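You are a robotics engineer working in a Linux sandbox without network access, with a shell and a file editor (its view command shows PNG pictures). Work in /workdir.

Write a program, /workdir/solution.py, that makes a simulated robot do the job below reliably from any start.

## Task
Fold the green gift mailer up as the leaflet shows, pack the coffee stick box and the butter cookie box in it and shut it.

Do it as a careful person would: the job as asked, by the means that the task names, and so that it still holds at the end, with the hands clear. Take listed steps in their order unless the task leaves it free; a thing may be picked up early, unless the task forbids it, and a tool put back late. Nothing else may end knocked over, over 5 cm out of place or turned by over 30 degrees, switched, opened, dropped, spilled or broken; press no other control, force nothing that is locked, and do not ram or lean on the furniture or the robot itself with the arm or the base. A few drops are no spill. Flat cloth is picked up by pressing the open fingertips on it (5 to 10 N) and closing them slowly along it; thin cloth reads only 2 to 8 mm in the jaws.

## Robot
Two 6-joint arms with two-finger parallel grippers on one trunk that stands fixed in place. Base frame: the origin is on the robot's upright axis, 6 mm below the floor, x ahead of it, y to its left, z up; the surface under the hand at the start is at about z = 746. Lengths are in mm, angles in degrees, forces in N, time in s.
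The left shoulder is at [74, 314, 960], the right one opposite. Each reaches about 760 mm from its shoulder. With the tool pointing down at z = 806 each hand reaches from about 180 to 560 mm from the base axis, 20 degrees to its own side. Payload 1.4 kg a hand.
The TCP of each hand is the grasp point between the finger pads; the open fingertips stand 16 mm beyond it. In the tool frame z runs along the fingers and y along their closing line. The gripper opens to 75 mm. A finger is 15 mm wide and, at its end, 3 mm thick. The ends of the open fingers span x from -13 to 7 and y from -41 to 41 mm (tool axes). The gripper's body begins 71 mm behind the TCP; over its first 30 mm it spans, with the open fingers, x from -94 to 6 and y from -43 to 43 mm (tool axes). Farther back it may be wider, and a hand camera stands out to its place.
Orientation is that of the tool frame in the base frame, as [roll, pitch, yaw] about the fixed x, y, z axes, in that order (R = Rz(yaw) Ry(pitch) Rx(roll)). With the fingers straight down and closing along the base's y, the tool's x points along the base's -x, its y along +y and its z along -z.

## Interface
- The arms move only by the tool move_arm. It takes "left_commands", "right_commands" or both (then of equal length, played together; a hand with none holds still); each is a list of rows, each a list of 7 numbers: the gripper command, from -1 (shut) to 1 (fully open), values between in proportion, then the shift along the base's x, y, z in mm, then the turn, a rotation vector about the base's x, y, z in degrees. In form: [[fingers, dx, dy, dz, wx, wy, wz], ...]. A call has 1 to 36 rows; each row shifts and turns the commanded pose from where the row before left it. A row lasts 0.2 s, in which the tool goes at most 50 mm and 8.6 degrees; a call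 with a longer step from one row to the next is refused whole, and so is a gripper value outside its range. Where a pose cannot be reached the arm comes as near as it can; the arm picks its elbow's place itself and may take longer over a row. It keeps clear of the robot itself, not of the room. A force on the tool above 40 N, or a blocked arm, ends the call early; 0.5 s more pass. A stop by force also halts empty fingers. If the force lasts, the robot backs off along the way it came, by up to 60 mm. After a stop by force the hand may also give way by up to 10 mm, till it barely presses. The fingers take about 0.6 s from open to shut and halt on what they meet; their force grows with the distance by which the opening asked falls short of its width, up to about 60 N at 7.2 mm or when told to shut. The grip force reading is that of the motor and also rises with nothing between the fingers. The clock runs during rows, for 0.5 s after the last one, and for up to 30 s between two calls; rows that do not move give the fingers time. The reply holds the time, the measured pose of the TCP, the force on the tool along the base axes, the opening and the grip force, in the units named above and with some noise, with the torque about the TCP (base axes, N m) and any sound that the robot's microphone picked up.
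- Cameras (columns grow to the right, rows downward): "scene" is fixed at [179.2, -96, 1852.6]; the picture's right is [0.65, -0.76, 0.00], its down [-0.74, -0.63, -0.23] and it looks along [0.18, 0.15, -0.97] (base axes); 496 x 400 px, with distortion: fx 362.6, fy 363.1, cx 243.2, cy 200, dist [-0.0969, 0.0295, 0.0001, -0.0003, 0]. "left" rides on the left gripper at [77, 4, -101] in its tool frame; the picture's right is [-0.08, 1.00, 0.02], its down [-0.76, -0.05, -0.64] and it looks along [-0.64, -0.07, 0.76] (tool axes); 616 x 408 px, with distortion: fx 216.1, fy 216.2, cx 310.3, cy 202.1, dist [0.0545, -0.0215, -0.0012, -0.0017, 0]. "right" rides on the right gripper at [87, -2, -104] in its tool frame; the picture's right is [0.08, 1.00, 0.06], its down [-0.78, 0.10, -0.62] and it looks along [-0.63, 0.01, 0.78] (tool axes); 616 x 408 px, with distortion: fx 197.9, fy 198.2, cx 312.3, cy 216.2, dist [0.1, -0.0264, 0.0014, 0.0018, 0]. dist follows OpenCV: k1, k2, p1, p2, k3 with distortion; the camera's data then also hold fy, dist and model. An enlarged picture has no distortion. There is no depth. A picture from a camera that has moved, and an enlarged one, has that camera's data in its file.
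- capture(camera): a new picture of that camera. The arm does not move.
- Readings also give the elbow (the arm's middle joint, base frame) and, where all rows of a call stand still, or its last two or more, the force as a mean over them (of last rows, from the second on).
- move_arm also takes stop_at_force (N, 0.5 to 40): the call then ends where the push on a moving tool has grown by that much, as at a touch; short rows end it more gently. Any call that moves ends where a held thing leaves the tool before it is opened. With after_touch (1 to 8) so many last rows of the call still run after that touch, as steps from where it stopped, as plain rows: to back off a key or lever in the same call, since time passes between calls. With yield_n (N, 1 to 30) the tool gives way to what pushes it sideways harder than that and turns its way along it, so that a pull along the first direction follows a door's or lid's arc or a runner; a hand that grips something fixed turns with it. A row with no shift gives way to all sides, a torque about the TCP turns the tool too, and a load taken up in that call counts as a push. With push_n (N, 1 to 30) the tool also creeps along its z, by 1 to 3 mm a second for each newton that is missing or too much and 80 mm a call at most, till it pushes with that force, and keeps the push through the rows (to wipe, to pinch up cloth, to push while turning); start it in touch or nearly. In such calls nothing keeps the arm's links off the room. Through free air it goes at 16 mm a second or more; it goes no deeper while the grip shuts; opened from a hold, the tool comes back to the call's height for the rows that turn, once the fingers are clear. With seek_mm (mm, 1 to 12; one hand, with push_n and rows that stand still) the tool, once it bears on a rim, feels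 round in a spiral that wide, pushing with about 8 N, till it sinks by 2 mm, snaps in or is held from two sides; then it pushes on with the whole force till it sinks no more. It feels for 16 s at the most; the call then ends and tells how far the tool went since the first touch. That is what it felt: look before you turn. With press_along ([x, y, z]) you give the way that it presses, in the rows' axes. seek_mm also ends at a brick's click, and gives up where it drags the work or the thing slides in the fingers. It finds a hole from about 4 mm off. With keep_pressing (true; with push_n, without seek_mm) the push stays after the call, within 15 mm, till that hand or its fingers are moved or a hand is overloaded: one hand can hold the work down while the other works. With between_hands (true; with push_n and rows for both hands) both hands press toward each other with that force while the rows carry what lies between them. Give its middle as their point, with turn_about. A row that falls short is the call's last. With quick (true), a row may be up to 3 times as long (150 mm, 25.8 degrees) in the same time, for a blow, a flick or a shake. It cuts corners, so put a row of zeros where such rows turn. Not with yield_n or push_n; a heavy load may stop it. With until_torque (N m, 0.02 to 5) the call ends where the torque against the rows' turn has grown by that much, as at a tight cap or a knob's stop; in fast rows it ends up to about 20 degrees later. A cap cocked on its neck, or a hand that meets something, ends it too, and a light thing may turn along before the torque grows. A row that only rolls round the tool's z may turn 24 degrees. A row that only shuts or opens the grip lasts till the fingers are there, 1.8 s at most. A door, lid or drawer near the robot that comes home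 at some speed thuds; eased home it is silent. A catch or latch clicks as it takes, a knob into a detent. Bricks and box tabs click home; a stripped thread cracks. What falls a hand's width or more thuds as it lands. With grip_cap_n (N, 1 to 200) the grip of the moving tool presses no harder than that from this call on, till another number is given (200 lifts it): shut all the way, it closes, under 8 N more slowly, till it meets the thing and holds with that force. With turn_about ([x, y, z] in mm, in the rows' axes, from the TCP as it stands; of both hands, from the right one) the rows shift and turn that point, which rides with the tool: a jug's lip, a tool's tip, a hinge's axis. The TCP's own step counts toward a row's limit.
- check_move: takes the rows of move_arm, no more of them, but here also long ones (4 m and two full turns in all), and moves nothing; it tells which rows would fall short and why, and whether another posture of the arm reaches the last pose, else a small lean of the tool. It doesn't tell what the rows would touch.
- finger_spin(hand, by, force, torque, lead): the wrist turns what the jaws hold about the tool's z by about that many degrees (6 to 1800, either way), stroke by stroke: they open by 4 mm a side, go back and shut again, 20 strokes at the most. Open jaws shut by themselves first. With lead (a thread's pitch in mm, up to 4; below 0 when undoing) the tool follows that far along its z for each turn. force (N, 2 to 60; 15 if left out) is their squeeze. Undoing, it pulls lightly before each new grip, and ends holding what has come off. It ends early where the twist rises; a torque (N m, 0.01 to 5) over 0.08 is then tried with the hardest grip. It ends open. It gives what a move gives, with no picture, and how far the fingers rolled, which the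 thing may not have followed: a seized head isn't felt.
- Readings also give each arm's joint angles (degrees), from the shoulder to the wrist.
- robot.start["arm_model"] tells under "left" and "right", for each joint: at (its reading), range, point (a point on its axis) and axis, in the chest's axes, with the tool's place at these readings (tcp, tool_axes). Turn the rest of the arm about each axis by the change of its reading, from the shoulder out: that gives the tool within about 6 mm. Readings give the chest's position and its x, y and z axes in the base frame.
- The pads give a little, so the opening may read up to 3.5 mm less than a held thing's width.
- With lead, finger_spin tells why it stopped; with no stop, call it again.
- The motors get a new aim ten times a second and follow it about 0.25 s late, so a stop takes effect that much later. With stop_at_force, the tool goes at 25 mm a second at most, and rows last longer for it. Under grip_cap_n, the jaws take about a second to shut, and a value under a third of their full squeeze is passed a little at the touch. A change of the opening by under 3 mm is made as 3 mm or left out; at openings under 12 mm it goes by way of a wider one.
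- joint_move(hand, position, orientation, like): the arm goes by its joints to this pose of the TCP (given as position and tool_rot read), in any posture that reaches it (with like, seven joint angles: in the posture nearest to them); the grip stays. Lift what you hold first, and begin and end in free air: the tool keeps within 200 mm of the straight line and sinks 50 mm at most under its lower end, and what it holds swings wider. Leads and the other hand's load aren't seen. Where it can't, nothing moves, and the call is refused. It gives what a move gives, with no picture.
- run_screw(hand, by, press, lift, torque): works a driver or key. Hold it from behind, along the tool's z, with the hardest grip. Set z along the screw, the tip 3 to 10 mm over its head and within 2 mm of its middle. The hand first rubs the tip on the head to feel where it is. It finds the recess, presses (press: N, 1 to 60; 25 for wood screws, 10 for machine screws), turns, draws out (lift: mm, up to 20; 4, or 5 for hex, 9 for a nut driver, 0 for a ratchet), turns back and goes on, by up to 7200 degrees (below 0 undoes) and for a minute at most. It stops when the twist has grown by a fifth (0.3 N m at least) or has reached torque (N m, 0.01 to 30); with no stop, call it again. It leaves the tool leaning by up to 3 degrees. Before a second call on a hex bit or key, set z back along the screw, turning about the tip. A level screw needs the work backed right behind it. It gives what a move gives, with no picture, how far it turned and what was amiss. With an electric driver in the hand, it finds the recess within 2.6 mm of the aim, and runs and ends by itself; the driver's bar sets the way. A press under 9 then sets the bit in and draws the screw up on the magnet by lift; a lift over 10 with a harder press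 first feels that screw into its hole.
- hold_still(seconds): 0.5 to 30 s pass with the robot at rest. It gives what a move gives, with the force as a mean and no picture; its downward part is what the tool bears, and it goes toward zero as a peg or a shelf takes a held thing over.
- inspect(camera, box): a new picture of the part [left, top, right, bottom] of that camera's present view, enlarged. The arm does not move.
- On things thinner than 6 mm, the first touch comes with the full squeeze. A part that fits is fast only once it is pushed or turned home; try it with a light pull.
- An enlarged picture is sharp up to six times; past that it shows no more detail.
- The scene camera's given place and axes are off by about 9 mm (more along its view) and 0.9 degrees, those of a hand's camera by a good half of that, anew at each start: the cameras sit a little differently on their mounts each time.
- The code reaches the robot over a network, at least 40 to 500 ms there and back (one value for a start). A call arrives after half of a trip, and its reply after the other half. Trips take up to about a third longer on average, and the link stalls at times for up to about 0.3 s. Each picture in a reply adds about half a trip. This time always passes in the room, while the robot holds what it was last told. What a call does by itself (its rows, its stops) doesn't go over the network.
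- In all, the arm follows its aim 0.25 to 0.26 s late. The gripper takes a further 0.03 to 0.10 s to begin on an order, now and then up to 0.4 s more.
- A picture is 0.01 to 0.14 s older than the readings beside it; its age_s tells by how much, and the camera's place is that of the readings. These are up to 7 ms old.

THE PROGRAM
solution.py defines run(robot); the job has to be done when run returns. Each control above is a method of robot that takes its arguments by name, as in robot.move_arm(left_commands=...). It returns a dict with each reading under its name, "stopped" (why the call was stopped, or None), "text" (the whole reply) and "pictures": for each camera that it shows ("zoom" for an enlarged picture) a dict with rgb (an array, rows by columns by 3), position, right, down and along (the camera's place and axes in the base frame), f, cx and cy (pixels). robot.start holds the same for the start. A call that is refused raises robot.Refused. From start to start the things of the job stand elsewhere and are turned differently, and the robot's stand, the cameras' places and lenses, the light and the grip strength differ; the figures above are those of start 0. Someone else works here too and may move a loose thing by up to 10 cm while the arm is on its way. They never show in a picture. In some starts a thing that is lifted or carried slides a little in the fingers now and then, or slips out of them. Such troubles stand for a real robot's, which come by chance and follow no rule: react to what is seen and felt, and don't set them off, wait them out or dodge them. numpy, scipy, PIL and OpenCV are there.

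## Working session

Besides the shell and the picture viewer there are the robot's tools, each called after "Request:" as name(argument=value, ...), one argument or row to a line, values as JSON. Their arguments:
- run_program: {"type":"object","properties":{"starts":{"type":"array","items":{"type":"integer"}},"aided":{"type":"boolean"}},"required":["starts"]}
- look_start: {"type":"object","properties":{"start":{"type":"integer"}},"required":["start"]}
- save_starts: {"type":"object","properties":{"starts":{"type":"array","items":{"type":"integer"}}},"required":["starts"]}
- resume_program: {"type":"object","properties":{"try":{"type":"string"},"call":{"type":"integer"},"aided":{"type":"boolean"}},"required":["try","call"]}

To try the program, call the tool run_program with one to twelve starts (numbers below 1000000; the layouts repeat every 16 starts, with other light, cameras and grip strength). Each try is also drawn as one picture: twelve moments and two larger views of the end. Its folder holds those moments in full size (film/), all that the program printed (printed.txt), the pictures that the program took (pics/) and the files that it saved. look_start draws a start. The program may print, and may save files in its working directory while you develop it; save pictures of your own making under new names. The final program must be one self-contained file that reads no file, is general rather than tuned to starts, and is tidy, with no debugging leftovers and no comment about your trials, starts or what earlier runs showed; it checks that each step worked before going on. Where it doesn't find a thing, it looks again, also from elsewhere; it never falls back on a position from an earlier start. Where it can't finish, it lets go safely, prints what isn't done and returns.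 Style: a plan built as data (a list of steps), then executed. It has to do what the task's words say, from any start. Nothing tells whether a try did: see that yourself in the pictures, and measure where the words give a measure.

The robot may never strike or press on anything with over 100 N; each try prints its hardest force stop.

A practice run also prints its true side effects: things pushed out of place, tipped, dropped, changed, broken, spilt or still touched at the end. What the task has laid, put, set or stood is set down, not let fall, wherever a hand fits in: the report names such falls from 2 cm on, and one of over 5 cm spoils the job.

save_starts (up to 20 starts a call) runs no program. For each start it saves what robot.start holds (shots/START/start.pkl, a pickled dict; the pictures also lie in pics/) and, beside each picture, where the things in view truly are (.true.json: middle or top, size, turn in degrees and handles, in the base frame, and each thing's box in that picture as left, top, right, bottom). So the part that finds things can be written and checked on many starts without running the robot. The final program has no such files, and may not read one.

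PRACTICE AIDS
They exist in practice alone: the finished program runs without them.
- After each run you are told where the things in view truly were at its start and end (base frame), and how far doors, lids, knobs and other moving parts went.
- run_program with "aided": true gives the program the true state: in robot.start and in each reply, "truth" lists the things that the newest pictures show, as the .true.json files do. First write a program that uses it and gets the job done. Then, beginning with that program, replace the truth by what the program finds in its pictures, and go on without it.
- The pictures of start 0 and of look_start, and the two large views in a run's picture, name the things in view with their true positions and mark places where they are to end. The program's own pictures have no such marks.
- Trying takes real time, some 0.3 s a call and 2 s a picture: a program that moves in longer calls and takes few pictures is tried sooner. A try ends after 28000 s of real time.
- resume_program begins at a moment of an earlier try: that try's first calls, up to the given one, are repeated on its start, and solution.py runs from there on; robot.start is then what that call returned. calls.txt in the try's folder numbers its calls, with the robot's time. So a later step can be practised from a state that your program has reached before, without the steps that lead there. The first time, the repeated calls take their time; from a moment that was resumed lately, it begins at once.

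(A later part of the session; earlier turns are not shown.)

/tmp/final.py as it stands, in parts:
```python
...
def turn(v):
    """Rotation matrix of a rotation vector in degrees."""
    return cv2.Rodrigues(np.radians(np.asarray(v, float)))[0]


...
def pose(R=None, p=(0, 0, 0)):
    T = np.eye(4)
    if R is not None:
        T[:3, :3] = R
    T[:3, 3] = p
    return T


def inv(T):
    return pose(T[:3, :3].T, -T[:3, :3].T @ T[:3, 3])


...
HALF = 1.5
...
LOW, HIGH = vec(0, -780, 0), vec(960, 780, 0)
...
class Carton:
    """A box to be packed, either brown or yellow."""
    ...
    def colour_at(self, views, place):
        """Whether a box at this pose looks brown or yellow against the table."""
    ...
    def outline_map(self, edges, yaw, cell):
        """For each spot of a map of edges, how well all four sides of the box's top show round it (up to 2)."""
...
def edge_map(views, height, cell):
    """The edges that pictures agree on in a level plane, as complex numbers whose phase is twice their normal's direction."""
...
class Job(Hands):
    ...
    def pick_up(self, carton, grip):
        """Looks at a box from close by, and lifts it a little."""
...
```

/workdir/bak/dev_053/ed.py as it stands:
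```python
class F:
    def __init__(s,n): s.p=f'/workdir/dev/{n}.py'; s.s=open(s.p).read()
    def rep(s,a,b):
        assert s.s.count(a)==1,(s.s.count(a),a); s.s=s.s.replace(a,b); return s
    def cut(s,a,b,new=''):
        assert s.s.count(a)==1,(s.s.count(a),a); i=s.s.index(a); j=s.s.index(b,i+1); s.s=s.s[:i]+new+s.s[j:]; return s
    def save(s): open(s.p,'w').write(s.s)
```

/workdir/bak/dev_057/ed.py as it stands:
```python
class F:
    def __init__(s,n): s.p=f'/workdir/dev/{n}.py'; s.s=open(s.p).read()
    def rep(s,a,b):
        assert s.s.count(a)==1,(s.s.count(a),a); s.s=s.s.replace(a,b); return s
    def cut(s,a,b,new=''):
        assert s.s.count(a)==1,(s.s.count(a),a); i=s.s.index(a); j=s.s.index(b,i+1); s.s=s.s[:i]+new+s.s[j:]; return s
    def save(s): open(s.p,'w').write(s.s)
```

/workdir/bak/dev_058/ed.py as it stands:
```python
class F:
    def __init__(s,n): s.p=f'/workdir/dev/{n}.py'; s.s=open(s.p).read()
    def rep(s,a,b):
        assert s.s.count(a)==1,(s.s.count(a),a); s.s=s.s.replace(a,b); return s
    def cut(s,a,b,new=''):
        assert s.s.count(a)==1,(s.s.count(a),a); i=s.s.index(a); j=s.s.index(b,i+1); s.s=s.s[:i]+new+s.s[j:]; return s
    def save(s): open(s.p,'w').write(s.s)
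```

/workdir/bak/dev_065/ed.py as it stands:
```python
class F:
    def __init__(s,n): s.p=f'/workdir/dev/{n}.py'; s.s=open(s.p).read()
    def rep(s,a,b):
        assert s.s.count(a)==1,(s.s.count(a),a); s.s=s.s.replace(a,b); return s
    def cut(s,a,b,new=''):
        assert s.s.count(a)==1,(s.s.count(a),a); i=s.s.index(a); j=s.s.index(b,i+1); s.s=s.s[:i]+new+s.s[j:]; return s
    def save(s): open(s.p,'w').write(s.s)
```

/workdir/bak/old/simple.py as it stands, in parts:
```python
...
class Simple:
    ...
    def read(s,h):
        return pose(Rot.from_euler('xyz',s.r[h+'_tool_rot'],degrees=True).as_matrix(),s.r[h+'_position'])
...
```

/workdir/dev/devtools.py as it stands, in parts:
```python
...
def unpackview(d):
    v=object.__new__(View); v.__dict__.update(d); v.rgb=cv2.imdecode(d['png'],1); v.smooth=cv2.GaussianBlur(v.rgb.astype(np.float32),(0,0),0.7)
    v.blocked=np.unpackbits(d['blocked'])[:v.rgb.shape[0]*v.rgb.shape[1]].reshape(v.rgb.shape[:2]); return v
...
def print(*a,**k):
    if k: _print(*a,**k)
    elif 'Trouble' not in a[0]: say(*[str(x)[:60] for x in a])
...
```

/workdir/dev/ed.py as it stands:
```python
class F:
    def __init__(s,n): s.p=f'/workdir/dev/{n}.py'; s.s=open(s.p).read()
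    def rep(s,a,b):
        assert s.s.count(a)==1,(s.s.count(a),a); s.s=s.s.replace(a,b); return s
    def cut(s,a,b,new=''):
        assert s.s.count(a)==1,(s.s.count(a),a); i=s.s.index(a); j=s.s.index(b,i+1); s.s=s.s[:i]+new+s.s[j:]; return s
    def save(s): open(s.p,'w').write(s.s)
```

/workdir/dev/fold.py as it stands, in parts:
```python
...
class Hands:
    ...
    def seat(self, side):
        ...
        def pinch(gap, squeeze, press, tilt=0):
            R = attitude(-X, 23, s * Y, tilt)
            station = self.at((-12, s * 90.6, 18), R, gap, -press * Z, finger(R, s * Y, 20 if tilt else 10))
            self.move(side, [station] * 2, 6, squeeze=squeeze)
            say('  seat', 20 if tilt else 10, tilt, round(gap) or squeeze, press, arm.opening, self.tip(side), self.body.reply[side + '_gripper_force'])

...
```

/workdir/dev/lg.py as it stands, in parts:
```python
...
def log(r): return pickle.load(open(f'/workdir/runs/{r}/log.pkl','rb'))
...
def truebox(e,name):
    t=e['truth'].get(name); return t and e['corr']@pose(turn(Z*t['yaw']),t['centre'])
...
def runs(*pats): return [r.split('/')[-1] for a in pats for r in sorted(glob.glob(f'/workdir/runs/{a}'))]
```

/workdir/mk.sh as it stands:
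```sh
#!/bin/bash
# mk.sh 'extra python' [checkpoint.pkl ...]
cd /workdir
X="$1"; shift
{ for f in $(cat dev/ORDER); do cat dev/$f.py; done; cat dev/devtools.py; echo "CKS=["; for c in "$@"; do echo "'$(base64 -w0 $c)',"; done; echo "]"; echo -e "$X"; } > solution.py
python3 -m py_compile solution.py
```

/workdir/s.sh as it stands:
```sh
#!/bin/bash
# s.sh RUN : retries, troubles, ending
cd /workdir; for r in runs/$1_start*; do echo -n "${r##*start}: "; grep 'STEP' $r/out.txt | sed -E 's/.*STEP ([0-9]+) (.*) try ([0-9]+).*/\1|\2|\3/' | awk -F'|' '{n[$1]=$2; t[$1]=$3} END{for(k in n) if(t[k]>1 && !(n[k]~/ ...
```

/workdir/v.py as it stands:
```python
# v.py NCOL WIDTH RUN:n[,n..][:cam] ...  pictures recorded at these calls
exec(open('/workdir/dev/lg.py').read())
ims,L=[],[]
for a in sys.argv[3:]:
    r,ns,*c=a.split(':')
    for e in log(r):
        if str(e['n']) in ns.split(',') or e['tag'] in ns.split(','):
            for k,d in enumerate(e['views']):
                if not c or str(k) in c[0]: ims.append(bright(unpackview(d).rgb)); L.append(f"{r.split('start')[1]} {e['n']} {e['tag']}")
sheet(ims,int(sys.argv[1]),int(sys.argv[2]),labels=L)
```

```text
truly, at the end (base frame, mm): green gift mailer middle [410.0, 3.0, 734.0], turned -88.0 degrees; coffee stick box middle [420.0, 4.0, 745.0], turned -88.0 degrees; green gift mailer inside top [414.0, 3.0, 735.0], turned -88.0 degrees; butter cookie box middle [614.0, -318.0, 742.0], turned -13.0 degrees; green gift mailer lid middle [466.0, 5.0, 849.0], turned to -0.9 degrees (shut 90.0, open 0.0); green gift mailer front wall middle [355.0, 1.0, 765.0], turned to 89.1 degrees (shut 90.0, open 0.0); green gift mailer left wall top middle [407.0, 88.0, 797.0], turned to 81.4 degrees (shut 90.0, open 0.0); green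 gift mailer right wall top middle [413.0, -82.0, 797.0], turned to 82.4 degrees (shut 90.0, open 0.0); green gift mailer back wall middle [464.0, 5.0, 765.0], turned to 89.3 degrees (shut 90.0, open 0.0); green gift mailer left inner wall middle [407.0, 84.0, 767.0], turned to 97.9 degrees (shut 90.0, open 0.0); green gift mailer right inner wall middle [412.0, -79.0, 767.0], turned to 96.9 degrees (shut 90.0, open 0.0); green gift mailer tuck flap middle [468.0, 5.0, 929.0], turned to -0.0 degrees (shut 90.0, open 0.0); green gift mailer left outer wall middle [407.0, 91.0, 765.0], turned to 89.6 degrees (shut 90.0, open 0.0); green gift mailer right outer wall middle [413.0, -86.0, 765.0], turned to 89.6 degrees (shut 90.0, open 0.0); green gift mailer right front ear middle [382.0, -83.0, 764.0], turned to 89.5 degrees (shut 90.0, open 0.0); green gift mailer left lid wing middle [464.0, 105.0, 849.0], turned to -1.4 degrees (shut 90.0, open 0.0)
truly, parts that move: green gift mailer right inner wall turns from 90 (shut) to 0 (open) degrees: 0 at the start, 0 to 106.6 on the way, 96.9 at the end; green gift mailer left inner wall turns from 90 (shut) to 0 (open) degrees: 0 at the start, 0 to 102 on the way, 97.9 at the end; green gift mailer left front ear turns from 90 (shut) to 0 (open) degrees: -0 at the start, -73.1 to 156.7 on the way, 89.5 at the end; green gift mailer left wall top turns from 90 (shut) to 0 (open) degrees: 0 at the start, -0.1 to 99.4 on the way, 81.4 at the end; green gift mailer left outer wall turns from 90 (shut) to 0 (open) degrees: -0 at the start, -0.1 to 90.4 on the way, 89.6 at the end; green gift mailer left back ear turns from 90 (shut) to 0 (open) degrees: 0 at the start, 0 to 155.4 on the way, 89.5 at the end; green gift mailer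 front wall turns from 90 (shut) to 0 (open) degrees: 0 at the start, 0 to 159.6 on the way, 89.1 at the end; green gift mailer left lid wing turns from 90 (shut) to 0 (open) degrees: 0 at the start, -1.8 to 0.9 on the way, -1.4 at the end

start 110: the program ran to its end; ended at 1159 s after 895 calls; force stops 0; side effects: none; picture: runs/065_start110/film.png
truly, at the start (base frame, mm): green gift mailer middle [403.0, 41.0, 750.0], turned -70.0 degrees; coffee stick box middle [471.0, 357.0, 758.0], turned -102.0 degrees; green gift mailer inside top [407.0, 42.0, 752.0], turned -70.0 degrees; butter cookie box middle [540.0, -222.0, 758.0], turned -85.0 degrees; green gift mailer left front ear middle [286.0, 113.0, 750.0], turned to -0.0 degrees (shut 90.0, open 0.0); green gift mailer left outer wall middle [361.0, 153.0, 750.0], turned to -0.0 degrees (shut 90.0, open 0.0); green gift mailer left wall top middle [349.0, 186.0, 750.0], turned to 0.0 degrees (shut 90.0, open 0.0); green gift mailer left inner wall middle [337.0, 218.0, 750.0], turned to 0.0 degrees (shut 90.0, open 0.0); green gift mailer front wall middle [323.0, 11.0, 750.0], turned to 0.0 degrees (shut 90.0, open 0.0); green gift mailer left back ear middle [444.0, 172.0, 750.0], turned to 0.0 degrees (shut 90.0, open 0.0); green gift mailer back wall middle [483.0, 70.0, 750.0], turned to -0.0 degrees (shut 90.0, open 0.0); green gift mailer left lid wing middle [527.0, 194.0, 750.0], turned to 0.0 degrees (shut 90.0, open 0.0); green gift mailer right front ear middle [362.0, -91.0, 750.0], turned to -0.0 degrees (shut 90.0, open 0.0); green gift mailer right outer wall middle [445.0, -72.0, 750.0], turned to -0.0 degrees (shut 90.0, open 0.0); green gift mailer lid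 middle [562.0, 100.0, 750.0], turned to -0.0 degrees (shut 90.0, open 0.0); green gift mailer right back ear middle [520.0, -32.0, 750.0], turned to 0.0 degrees (shut 90.0, open 0.0)
truly, at the end (base frame, mm): green gift mailer middle [387.0, 2.0, 750.0], turned -90.0 degrees; green station plug middle [504.0, 525.0, 755.0], turned -85.0 degrees; blue station plug middle [507.0, 571.0, 754.0], turned -125.0 degrees; yellow station plug middle [579.0, -439.0, 754.0], turned 94.0 degrees; purple station plug middle [581.0, -474.0, 754.0], turned 94.0 degrees; red station plug middle [576.0, -405.0, 754.0], turned 94.0 degrees; green gift mailer right wall top middle [387.0, -84.0, 814.0], turned to 80.9 degrees (shut 90.0, open 0.0); green gift mailer right outer wall middle [387.0, -87.0, 782.0], turned to 89.6 degrees (shut 90.0, open 0.0); green gift mailer left wall top middle [388.0, 87.0, 814.0], turned to 81.2 degrees (shut 90.0, open 0.0); green gift mailer right inner wall middle [387.0, -80.0, 783.0], turned to 98.4 degrees (shut 90.0, open 0.0)
truly, parts that move: green gift mailer left front ear turns from 90 (shut) to 0 (open) degrees: -0 at the start, -68.8 to 156.8 on the way, 89.5 at the end; green gift mailer left outer wall turns from 90 (shut) to 0 (open) degrees: -0 at the start, -0.4 to 90.4 on the way, 89.6 at the end; green gift mailer left wall top turns from 90 (shut) to 0 (open) degrees: 0 at the start, -0.1 to 99.3 on the way, 81.2 at the end; green gift mailer left inner wall turns from 90 (shut) to 0 (open) degrees: 0 at the start, 0 to 108.5 on the way, 98.1 at the end; green gift mailer front wall turns from 90 (shut) to 0 (open) degrees: 0 at the start, 0 to 158.2 on the way, 89.3 at the end; green gift mailer left back ear turns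 from 90 (shut) to 0 (open) degrees: 0 at the start, 0 to 155 on the way, 89.5 at the end; green gift mailer back wall turns from 90 (shut) to 0 (open) degrees: -0 at the start, -0 to 91.2 on the way, 91 at the end; green gift mailer left lid wing turns from 90 (shut) to 0 (open) degrees: 0 at the start, 0 to 168.2 on the way, 95.4 at the end

start 112: the program ran to its end; ended at 1473 s after 937 calls; force stops 0; side effects: none; picture: runs/065_start112/film.png
truly, at the start (base frame, mm): green gift mailer middle [480.0, 100.0, 747.0], turned -78.0 degrees; coffee stick box middle [521.0, 375.0, 755.0], turned 156.0 degrees; green gift mailer inside top [484.0, 101.0, 749.0], turned -78.0 degrees; butter cookie box middle [474.0, -286.0, 755.0], turned 88.0 degrees; yellow station plug middle [554.0, -467.0, 751.0], turned 86.0 degrees; red station plug middle [557.0, -432.0, 751.0], turned 86.0 degrees; purple station plug middle [552.0, -501.0, 751.0], turned 86.0 degrees; green gift mailer left inner wall middle [442.0, 285.0, 747.0], turned to 0.0 degrees (shut 90.0, open 0.0); green gift mailer left wall top middle [449.0, 252.0, 747.0], turned to 0.0 degrees (shut 90.0, open 0.0); green gift mailer left front ear middle [376.0, 189.0, 747.0], turned to -0.0 degrees (shut 90.0, open 0.0)
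truly, at the end (base frame, mm): green gift mailer middle [392.0, 0.0, 747.0], turned -89.0 degrees; purple station plug middle [552.0, -501.0, 751.0], turned 86.0 degrees; yellow station plug middle [554.0, -467.0, 751.0], turned 86.0 degrees; red station plug middle [557.0, -432.0, 751.0], turned 86.0 degrees; green station plug middle [611.0, 460.0, 751.0], turned -75.0 degrees; blue station plug middle [618.0, 521.0, 751.0], turned -95.0 degrees; green gift mailer right wall top middle [393.0, -85.0, 811.0], turned to 80.9 degrees (shut 90.0, open 0.0); green gift mailer right outer wall middle [393.0, -89.0, 779.0], turned to 89.7 degrees (shut 90.0, open 0.0); green gift mailer right inner wall middle [393.0, -82.0, 780.0], turned to 98.4 degrees (shut 90.0, open 0.0); green gift mailer left wall top middle [390.0, 85.0, 811.0], turned to 80.7 degrees (shut 90.0, open 0.0)
truly, parts that move: green gift mailer left inner wall turns from 90 (shut) to 0 (open) degrees: 0 at the start, 0 to 110.9 on the way, 98.5 at the end; green gift mailer left wall top turns from 90 (shut) to 0 (open) degrees: 0 at the start, -0.1 to 99.1 on the way, 80.7 at the end; green gift mailer left front ear turns from 90 (shut) to 0 (open) degrees: -0 at the start, -65 to 157.6 on the way, 89.5 at the end; green gift mailer left outer wall turns from 90 (shut) to 0 (open) degrees: -0 at the start, -0 to 90.4 on the way, 89.6 at the end; green gift mailer left back ear turns from 90 (shut) to 0 (open) degrees: 0 at the start, 0 to 156.1 on the way, 89.5 at the end; green gift mailer left lid wing turns from 90 (shut) to 0 (open) degrees: 0 at the start, 0 to 167 on the way, 95.4 at the end; green gift mailer back wall turns from 90 (shut) to 0 (open) degrees: -0 at the start, -0.1 to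 91.2 on the way, 91 at the end; green gift mailer front wall turns from 90 (shut) to 0 (open) degrees: 0 at the start, 0 to 156.8 on the way, 89.3 at the end
```

```bash
cd /workdir; ./s.sh 065 | cut -c1-250
```

```text
100: slide blank before robot x2;  front wall x3; 
    [903] LOOK 0.81 moved [ 1.4 0.6 -0. ] err [3. 1.1 0. 0.2] lid 96/nan tuck 81/nan Rwing 103/96!
101: slide blank before robot x2;  front wall x2; 
    [884] LOOK 0.77 moved [-0.1 1. -0. ] err [1.7 1.6 0. 0.3] lid 96/nan tuck 84/nan
102: slide blank before robot x2;  front wall x3; 
    [931] LOOK 0.76 moved [ 0.5 1.8 -0.2] err [2.1 0.6 0. 0.2] lid 96/nan tuck 80/nan
104: slide blank before robot x3;  front wall x3; straighten tray x2; 
    [968] LOOK 0.76 moved [1.3 1.1 0.2] err [ 2.1 -0. 0. -0.1] lid 96/nan tuck 87/nan
105: slide blank before robot x3;  front wall x2; 
    [897] LOOK 0.72 moved [ 0.3 1.5 -0.1] err [ 2.1 0.9 0. -0.1] lid 96/nan tuck 90/nan
106: slide blank before robot x2;  front wall x3; pack coffee box x2; 
    [702] TROUBLE the coffee stick box is not where it was
    [924] LOOK 0.77 moved [1.1 1.2 0.1] err [1.6 0.4 0. 0.3] lid 96/91 tuck 99/nan
107: get cookie box out of way x2; slide blank before robot x2;  front wall x2; 
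    [904] LOOK 0.77 moved [ 1.2 0.5 -0. ] err [1.8 1. 0. 0.2] lid 86/nan tuck 86/nan
108: slide blank before robot x2;  front wall x2; 
    [891] LOOK 0.71 moved [ 0.1 0.8 -0.2] err [ 2. 0.6 0. -0.3] lid 96/nan tuck 83/nan
109: slide blank before robot x2;  front wall x2; pack cookie box x2; 
    [702] TROUBLE the butter cookie box is not where it was
110: slide blank before robot x2;  front wall x3; 
    [893] LOOK 0.8 moved [ 0. 0.5 -0. ] err [ 1.8 0.7 0. -0.1] lid 86/nan tuck 86/nan
112: slide blank before robot x2;  front wall x3; 
    [935] LOOK 0.77 moved [1.1 1.3 0.2] err [1.3 0.2 0. 0.1] lid 96/nan tuck 84/nan
98: slide blank before robot x2;  front wall x2; 
    [900] LOOK 0.76 moved [0.5 0.6 0.1] err [2.2 0.5 0. 0.1] lid 86/nan tuck 86/nan
```

```bash
cd /workdir && sed -i "s/, self.body.reply\[side + '_gripper_force'\])/)/" dev/fold.py
tail -32 runs/065_start109/out.txt | cut -c1-170
```

```text
[718] box butter cookie box [ 612. -339.  752.] 168.0 0.59
[718] box butter cookie box [ 876. -204.  752.] 96.0 0.42
[718] box butter cookie box [ 417. -108.  752.] 24.0 0.34
[726] Traceback (most recent call last):
  File "solution.py", line 2198, in run
    patch(job); execute(job,PLAN[k:])
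                ~~~~~~~^^^^^^^^^^^^^^
  File "solution.py", line 2071, in execute
    done = attempt(job, step.action, *step.arguments)
  File "solution.py", line 2059, in attempt
    return action(job, *arguments)
  File "solution.py", line 1953, in pack
    return carton.inside is not None and self.centre(carton)
                                         ~~~~~~~~~~~^^^^^^^^
  File "solution.py", line 1960, in centre
    place, score = carton.match(view, bed)
                   ~~~~~~~~~~~~^^^^^^^^^^^
  File "solution.py", line 1059, in match
    place, score = max((likeness(place @ pose(turn(Z * (a + b)), Z * height)) for a, b, height in changes),
                   ~~~^^^^^^^^^^^^^^^^^^^^^^^^^^^^^^^^^^^^^^^^^^^^^^^^^^^^^^^^^^^^^^^^^^^^^^^^^^^^^^^^^^^^^
                       key=lambda found: found[1])
                       ^^^^^^^^^^^^^^^^^^^^^^^^^^^
  File "solution.py", line 1059, in <genexpr>
    place, score = max((likeness(place @ pose(turn(Z * (a + b)), Z * height)) for a, b, height in changes),
                        ~~~~~~~~^^^^^^^^^^^^^^^^^^^^^^^^^^^^^^^^^^^^^^^^^^^^^
  File "solution.py", line 1055, in likeness
    _, score, _, (y, x) = cv2.minMaxLoc(cv2.matchTemplate(self.top(view, tried, 28), self.print, cv2.TM_CCORR_NORMED))
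                                        ~~~~~~~~~~~~~~~~~^^^^^^^^^^^^^^^^^^^^^^^^^^^^^^^^^^^^^^^^^^^^^^^^^^^^^^^^^^^^
cv2.error: OpenCV(4.12.0) /io/opencv/modules/imgproc/src/templmatch.cpp:1168: error: (-215:Assertion failed) (depth == CV_8U || depth == CV_32F) && type == _templ.type() 


[726] END real 1153
```

```bash
cd /workdir && grep -A14 "pack the cookie box try 1" runs/065_start109/out.txt | cut -c1-150; python3 v.py 3 420 065_start109:718
```

```text
[694] STEP 25 pack the cookie box try 1 time 912.2 real 1118
[694]   off [ 0.3 -2.5 -0.4]
[694]   off [ 0.3 -2.5 -0.4]
[702] BOX butter 0.02 [  82.3 -334.7    2. ] err [-105.3  -33.8   -6.     5.2] 0
[702] TROUBLE the butter cookie box is not where it was
[705] PEEK trouble moved [-0.9 -1.4  0.   0.2] tilt 0 
[708] STEP 25 pack the cookie box try 2 time 927.1 real 1131
[708]   off [ 0.3 -2.5 -0.4]
[708]   off [ 0.3 -2.5 -0.4]
[718] box butter cookie box [423. -18. 752.] 92.0 0.66
[718] box butter cookie box [ 612. -339.  752.] 168.0 0.59
[718] box butter cookie box [ 876. -204.  752.] 96.0 0.42
[718] box butter cookie box [ 417. -108.  752.] 24.0 0.34
[726] Traceback (most recent call last):
  File "solution.py", line 2198, in run
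```

View /workdir/pics/m.png

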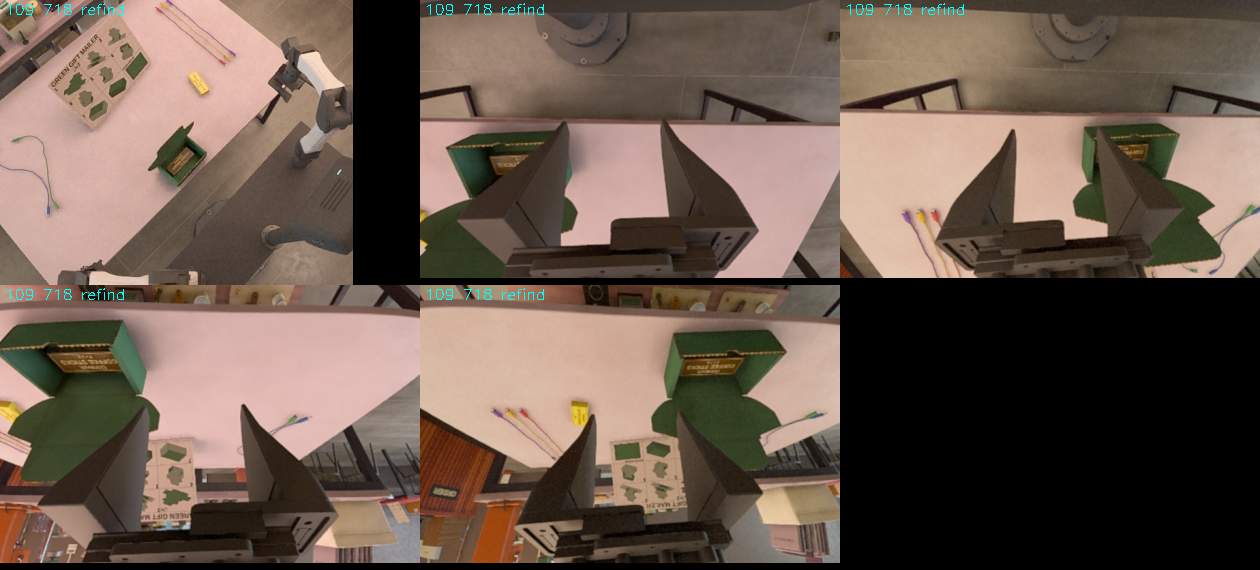

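```bash
cd /workdir && cat > /tmp/sc.py <<'EOF'
exec(open('/workdir/dev/lg.py').read())
say=lambda *a:None
import multiprocessing as mp
cv2.setNumThreads(1)
def one(r):
    out=[]
    try: L=log(r)
    except Exception: return out
    for e in L:
        if e['tag'] in('survey','refind'):
            vs=[unpackview(d) for d in e['views']]; table=e['place'][2,3]-HALF
            for c in (Carton("coffee stick box", (125, 46, 19), "brown"),Carton("butter cookie box", (115, 44, 19), "yellow")):
                P=truebox(e,c.name)
                if P is None or P[2,3]>table+11: continue
                row=[]
                for sub in (vs,vs[:1]):
                    edges = edge_map(sub, table + c.size[2], 3)
                    maps = np.array([c.outline_map(edges, yaw, 3) for yaw in range(0, 180, 4)]); worth = maps.max(0); t=f=fn=0
                    for _ in range(5):
                        _, score, _, (column, rw) = cv2.minMaxLoc(worth); cv2.circle(worth, (column, rw), 13, -2, -1)
                        place = pose(turn(Z * 4 * maps[:, rw, column].argmax()), LOW + (3 * rw, 3 * column, table + c.size[2] / 2))
                        d=np.linalg.norm((place-P)[:2,3])
                        if d<20: t=max(t,score)
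                        elif score>f and c.colour_at(sub,place)==c.colour: f=score; fn=d
                    row+=[t,f,fn]
                out.append((r,e['tag'],c.name[:6],row))
    return out
with mp.Pool(2) as p: R=[x for o in p.map(one,runs('057_*','053_*','058_*','065_*')) for x in o]
A=np.array([r[3] for r in R]); np.set_printoptions(precision=2)
print(len(A)); 
for k,n in((0,'true pooled'),(1,'false pooled'),(3,'true scene'),(4,'false scene')): print(n,np.percentile(A[:,k],(0,2,5,25,50,75,95,98,100)))
for r in R:
    if r[3][0]<0.8 or r[3][3]<0.9 or r[3][4]>0.8 or r[3][1]>0.55: print(*r[:3],np.array(r[3]))
EOF
timeout 560 python3 /tmp/sc.py | head -40
```

```text
131
true pooled [0.59 0.7  0.73 0.94 1.05 1.13 1.21 1.24 1.26]
false pooled [0.   0.   0.   0.   0.34 0.44 0.52 0.53 0.74]
true scene [0.   0.   0.22 0.73 0.87 0.92 0.99 1.01 1.07]
false scene [0.   0.   0.   0.   0.   0.52 0.58 0.61 0.73]
057_start83 survey coffee [  1.14   0.46 621.25   0.88   0.43 453.67]
057_start83 survey butter [1.18 0.   0.   0.88 0.   0.  ]
057_start85 survey butter [1.02 0.   0.   0.62 0.   0.  ]
057_start85 refind butter [0.97 0.   0.   0.6  0.   0.  ]
057_start85 refind butter [1.   0.   0.   0.61 0.   0.  ]
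057_start85 refind butter [1.01 0.   0.   0.61 0.   0.  ]
057_start85 refind butter [1.   0.   0.   0.62 0.   0.  ]
057_start87 survey butter [1.1  0.   0.   0.78 0.   0.  ]
057_start88 survey coffee [  1.     0.4   47.35   0.9    0.41 497.39]
057_start89 survey butter [0.91 0.   0.   0.79 0.   0.  ]
057_start89 refind butter [1.05 0.   0.   0.73 0.   0.  ]
057_start91 survey coffee [  1.16   0.5   44.04   0.88   0.47 462.14]
057_start91 survey butter [0.82 0.   0.   0.72 0.   0.  ]
057_start91 refind coffee [  0.83   0.51  48.72   0.88   0.47 462.14]
057_start91 refind butter [0.68 0.   0.   0.67 0.   0.  ]
057_start91 refind coffee [  0.84   0.52  45.92   0.88   0.48 462.14]
057_start91 refind butter [0.7  0.   0.   0.68 0.   0.  ]
057_start91 refind coffee [  0.83   0.51  48.72   0.87   0.48 462.14]
057_start91 refind butter [0.7  0.   0.   0.67 0.   0.  ]
057_start91 refind coffee [  0.83   0.52  45.92   0.87   0.46 462.14]
057_start91 refind butter [0.72 0.   0.   0.65 0.   0.  ]
057_start91 refind coffee [  0.82   0.5   45.92   0.87   0.47 462.14]
057_start91 refind butter [0.73 0.   0.   0.66 0.   0.  ]
057_start91 refind coffee [  0.82   0.52  48.72   0.88   0.46 462.14]
057_start91 refind butter [0.7  0.   0.   0.67 0.   0.  ]
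057_start92 survey coffee [   1.02    0.44 1124.02    0.51    0.52  488.42]
057_start92 survey butter [1.04 0.   0.   0.8  0.   0.  ]
057_start94 survey coffee [  1.15   0.33 123.79   0.86   0.51 329.36]
057_start96 survey butter [0.92 0.   0.   0.88 0.   0.  ]
053_start52 survey coffee [   1.14    0.56 1176.03    1.01    0.5   461.56]
053_start52 survey butter [0.93 0.   0.   0.78 0.   0.  ]
053_start53 survey coffee [  1.08   0.43 447.15   0.68   0.73  42.82]
053_start53 survey butter [0.94 0.   0.   0.44 0.   0.  ]
053_start56 survey coffee [  0.94   0.47  45.19   0.82   0.52 494.26]
053_start58 survey coffee [  0.93   0.38 780.25   0.     0.48 702.3 ]
```

```bash
cd /workdir && cat > /tmp/e6.py <<'EOF'
import sys; sys.path.insert(0,'/workdir/dev')
from ed import F
f=F('calib')
f.rep('''        self.place = self.print = self.side = self.inside = None
        self.packed = False
''','''        self.place = self.lost_at = self.print = self.side = self.inside = None
        self.packed = False

    def lose(self):
        if self.place is not None:
            self.place, self.lost_at = None, self.place[:3, 3]
''')
f.rep('''"""Looks for the box all over a table of the given height, and asks a little less of its outline each time."""''',
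      '''"""Looks for the box all over a table of the given height. Near where it was lost, a fainter outline will do."""''')
f.rep('''            if score > 0.65 - 0.03 * min(retries, 3) and self.colour_at''','''            near = self.lost_at is not None and np.linalg.norm(place[:3, 3] - self.lost_at) < 150
            if score > (0.5 if near else 0.65) - 0.03 * min(retries, 3) and self.colour_at''')
f.rep("        for _ in range(4):\n            _, score, _, (column, row)","        for _ in range(6):\n            _, score, _, (column, row)")
f.save()
f=F('plan')
f.rep('''        carton.place = None
        if self.angles["back"] > 45:''','''        carton.lose()
        if self.angles["back"] > 45:''')
f.rep('''            carton.place = None
            raise''','''            carton.lose()
            raise''')
f.rep('''            carton.place = self.load = None
''','''            self.load = None
            carton.lose()
''')
f.rep('''            carton.inside = inv(self.place) @ held @ grip
            self.pick_up(carton, grip)
''','''            self.pick_up(carton, grip)
            carton.inside = inv(self.place) @ held @ grip
''')
f.rep("except (Trouble, job.body.robot.Refused) as trouble:","except (Trouble, job.body.robot.Refused, ValueError, cv2.error) as trouble:")
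f.save()
EOF
python3 /tmp/e6.py; ./mk.sh 'STOP_AT="left wing";MAX_TROUBLE=6\ndef patch(job):\n    for c in job.cartons.values(): c.lost_at=apply(job.place,(82,-334,8))' runs/065_start109/ck_708.pkl
```

```text
(no output)
```

Request:
resume_program(
  try="065_start109",
  call=708,
  aided=true,
)

```text
start 109: the program ran to its end; ended at 995 s after 51 calls; force stops 0; side effects: none; picture: runs/066_start109/film.png
truly, at the start (base frame, mm): green gift mailer middle [454.0, 33.0, 734.0], turned -111.0 degrees; coffee stick box middle [515.0, 337.0, 742.0], turned -44.0 degrees; green gift mailer inside top [457.0, 32.0, 735.0], turned -111.0 degrees; butter cookie box middle [521.0, -323.0, 742.0], turned -14.0 degrees; purple station plug middle [603.0, -545.0, 738.0], turned 89.0 degrees; yellow station plug middle [604.0, -510.0, 738.0], turned 89.0 degrees; red station plug middle [605.0, -475.0, 738.0], turned 89.0 degrees; green station plug middle [659.0, 492.0, 738.0], turned -98.0 degrees; blue station plug middle [670.0, 529.0, 738.0], turned -130.0 degrees; green gift mailer right inner wall middle [387.0, -144.0, 734.0], turned to 0.0 degrees (shut 90.0, open 0.0); green gift mailer left inner wall middle [521.0, 210.0, 734.0], turned to 0.0 degrees (shut 90.0, open 0.0); green gift mailer left front ear middle [414.0, 165.0, 734.0], turned to -0.0 degrees (shut 90.0, open 0.0)
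truly, at the end (base frame, mm): green gift mailer middle [410.0, 3.0, 734.0], turned -88.0 degrees; coffee stick box middle [420.0, 5.0, 745.0], turned -88.0 degrees; green gift mailer inside top [414.0, 3.0, 735.0], turned -88.0 degrees; butter cookie box middle [416.0, 2.0, 764.0], turned 92.0 degrees; green gift mailer right lid wing middle [469.0, -95.0, 849.0], turned to 0.3 degrees (shut 90.0, open 0.0); green gift mailer left lid wing middle [464.0, 105.0, 849.0], turned to -1.4 degrees (shut 90.0, open 0.0); green gift mailer right wall top middle [413.0, -82.0, 797.0], turned to 82.4 degrees (shut 90.0, open 0.0); green gift mailer left wall top middle [407.0, 88.0, 797.0], turned to 81.4 degrees (shut 90.0, open 0.0); green gift mailer right outer wall middle [413.0, -86.0, 765.0], turned to 89.6 degrees (shut 90.0, open 0.0); green gift mailer left outer wall middle [407.0, 91.0, 765.0], turned to 89.6 degrees (shut 90.0, open 0.0); green gift mailer right inner wall middle [412.0, -78.0, 767.0], turned to 96.9 degrees (shut 90.0, open 0.0); green gift mailer left inner wall middle [407.0, 84.0, 767.0], turned to 97.9 degrees (shut 90.0, open 0.0); green gift mailer left back ear middle [438.0, 89.0, 764.0], turned to 89.5 degrees (shut 90.0, open 0.0); green gift mailer lid middle [466.0, 5.0, 849.0], turned to -0.8 degrees (shut 90.0, open 0.0); green gift mailer tuck flap middle [468.0, 5.0, 929.0], turned to -0.0 degrees (shut 90.0, open 0.0); green gift mailer front wall middle [356.0, 1.0, 765.0], turned to 89.2 degrees (shut 90.0, open 0.0)
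truly, parts that move: green gift mailer right inner wall turns from 90 (shut) to 0 (open) degrees: 0 at the start, 0 to 106.6 on the way, 96.9 at the end; green gift mailer left inner wall turns from 90 (shut) to 0 (open) degrees: 0 at the start, 0 to 102 on the way, 97.9 at the end; green gift mailer left front ear turns from 90 (shut) to 0 (open) degrees: -0 at the start, -73.1 to 156.7 on the way, 89.5 at the end; green gift mailer left wall top turns from 90 (shut) to 0 (open) degrees: 0 at the start, -0.1 to 99.4 on the way, 81.4 at the end; green gift mailer left outer wall turns from 90 (shut) to 0 (open) degrees: -0 at the start, -0.1 to 90.4 on the way, 89.6 at the end; green gift mailer left back ear turns from 90 (shut) to 0 (open) degrees: 0 at the start, 0 to 155.4 on the way, 89.5 at the end; green gift mailer front wall turns from 90 (shut) to 0 (open) degrees: 0 at the start, 0 to 159.6 on the way, 89.2 at the end; green gift mailer left lid wing turns from 90 (shut) to 0 (open) degrees: 0 at the start, -1.8 to 0.9 on the way, -1.4 at the end
```

```bash
cd /workdir; grep -v "  off " $(ls -d runs/*_start109 | tail -1)/out.txt | cut -c1-150 | head -30
```

```text
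[708] RESUMED [ 0.   0.1  0.  -0.1 -0.2 -0.2 -0.1]
[709] STEP 25 pack the cookie box try 1 time 928.3 real 950
[719] box butter cookie box [423. -18. 752.] 92.0 0.7
[719] box butter cookie box [ 609. -339.  752.] 168.0 0.63
[727] BOX butter 0.63 [ 193.8 -325.8    5. ] err [ 0.2  3.2 -3.   0. ] 0
[731]   load 42.2
[732]   load 42.2
[741] LOOK 0.7 moved [-1.6 -0.7 -0.1] err [-0.6  0.8  0.  -0.2]
[741]   load 42.2
[746]   load 42.2
[752] BOX butter 0.69 [ 6.  1. 28.] err [ 3.   0.7 -2.   0.8] 0
[757] LOOK 0.68 moved [2.1 0.4 0.1] err [ 1.5  1.2  0.  -0.1] lid 0/-1
[758] STEP 26 straighten the full tray try 1 time 993.8 real 1027
[759] STEP 27 fold the lid's left wing try 1 time 995.0 real 1028
[759] STOPPED
[759] END real 1028
```

```bash
cd /workdir && ls && ls dev && wc -l dev/*.py
```

```text
__pycache__
bak
dev
dr.sh
final.py
last.sh
mk.sh
mont.py
o.sh
pics
runs
s.sh
shots
show_truth.py
solution.py
start0
v.py
ORDER
arms.py
base.py
calib.py
devtools.py
dry.py
ed.py
fold.py
lg.py
off.py
plan.py
vision.py
vt.py
   318 dev/arms.py
   129 dev/base.py
   345 dev/calib.py
   118 dev/devtools.py
   124 dev/dry.py
     7 dev/ed.py
   445 dev/fold.py
    24 dev/lg.py
    11 dev/off.py
   462 dev/plan.py
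   391 dev/vision.py
    26 dev/vt.py
  2400 total
```

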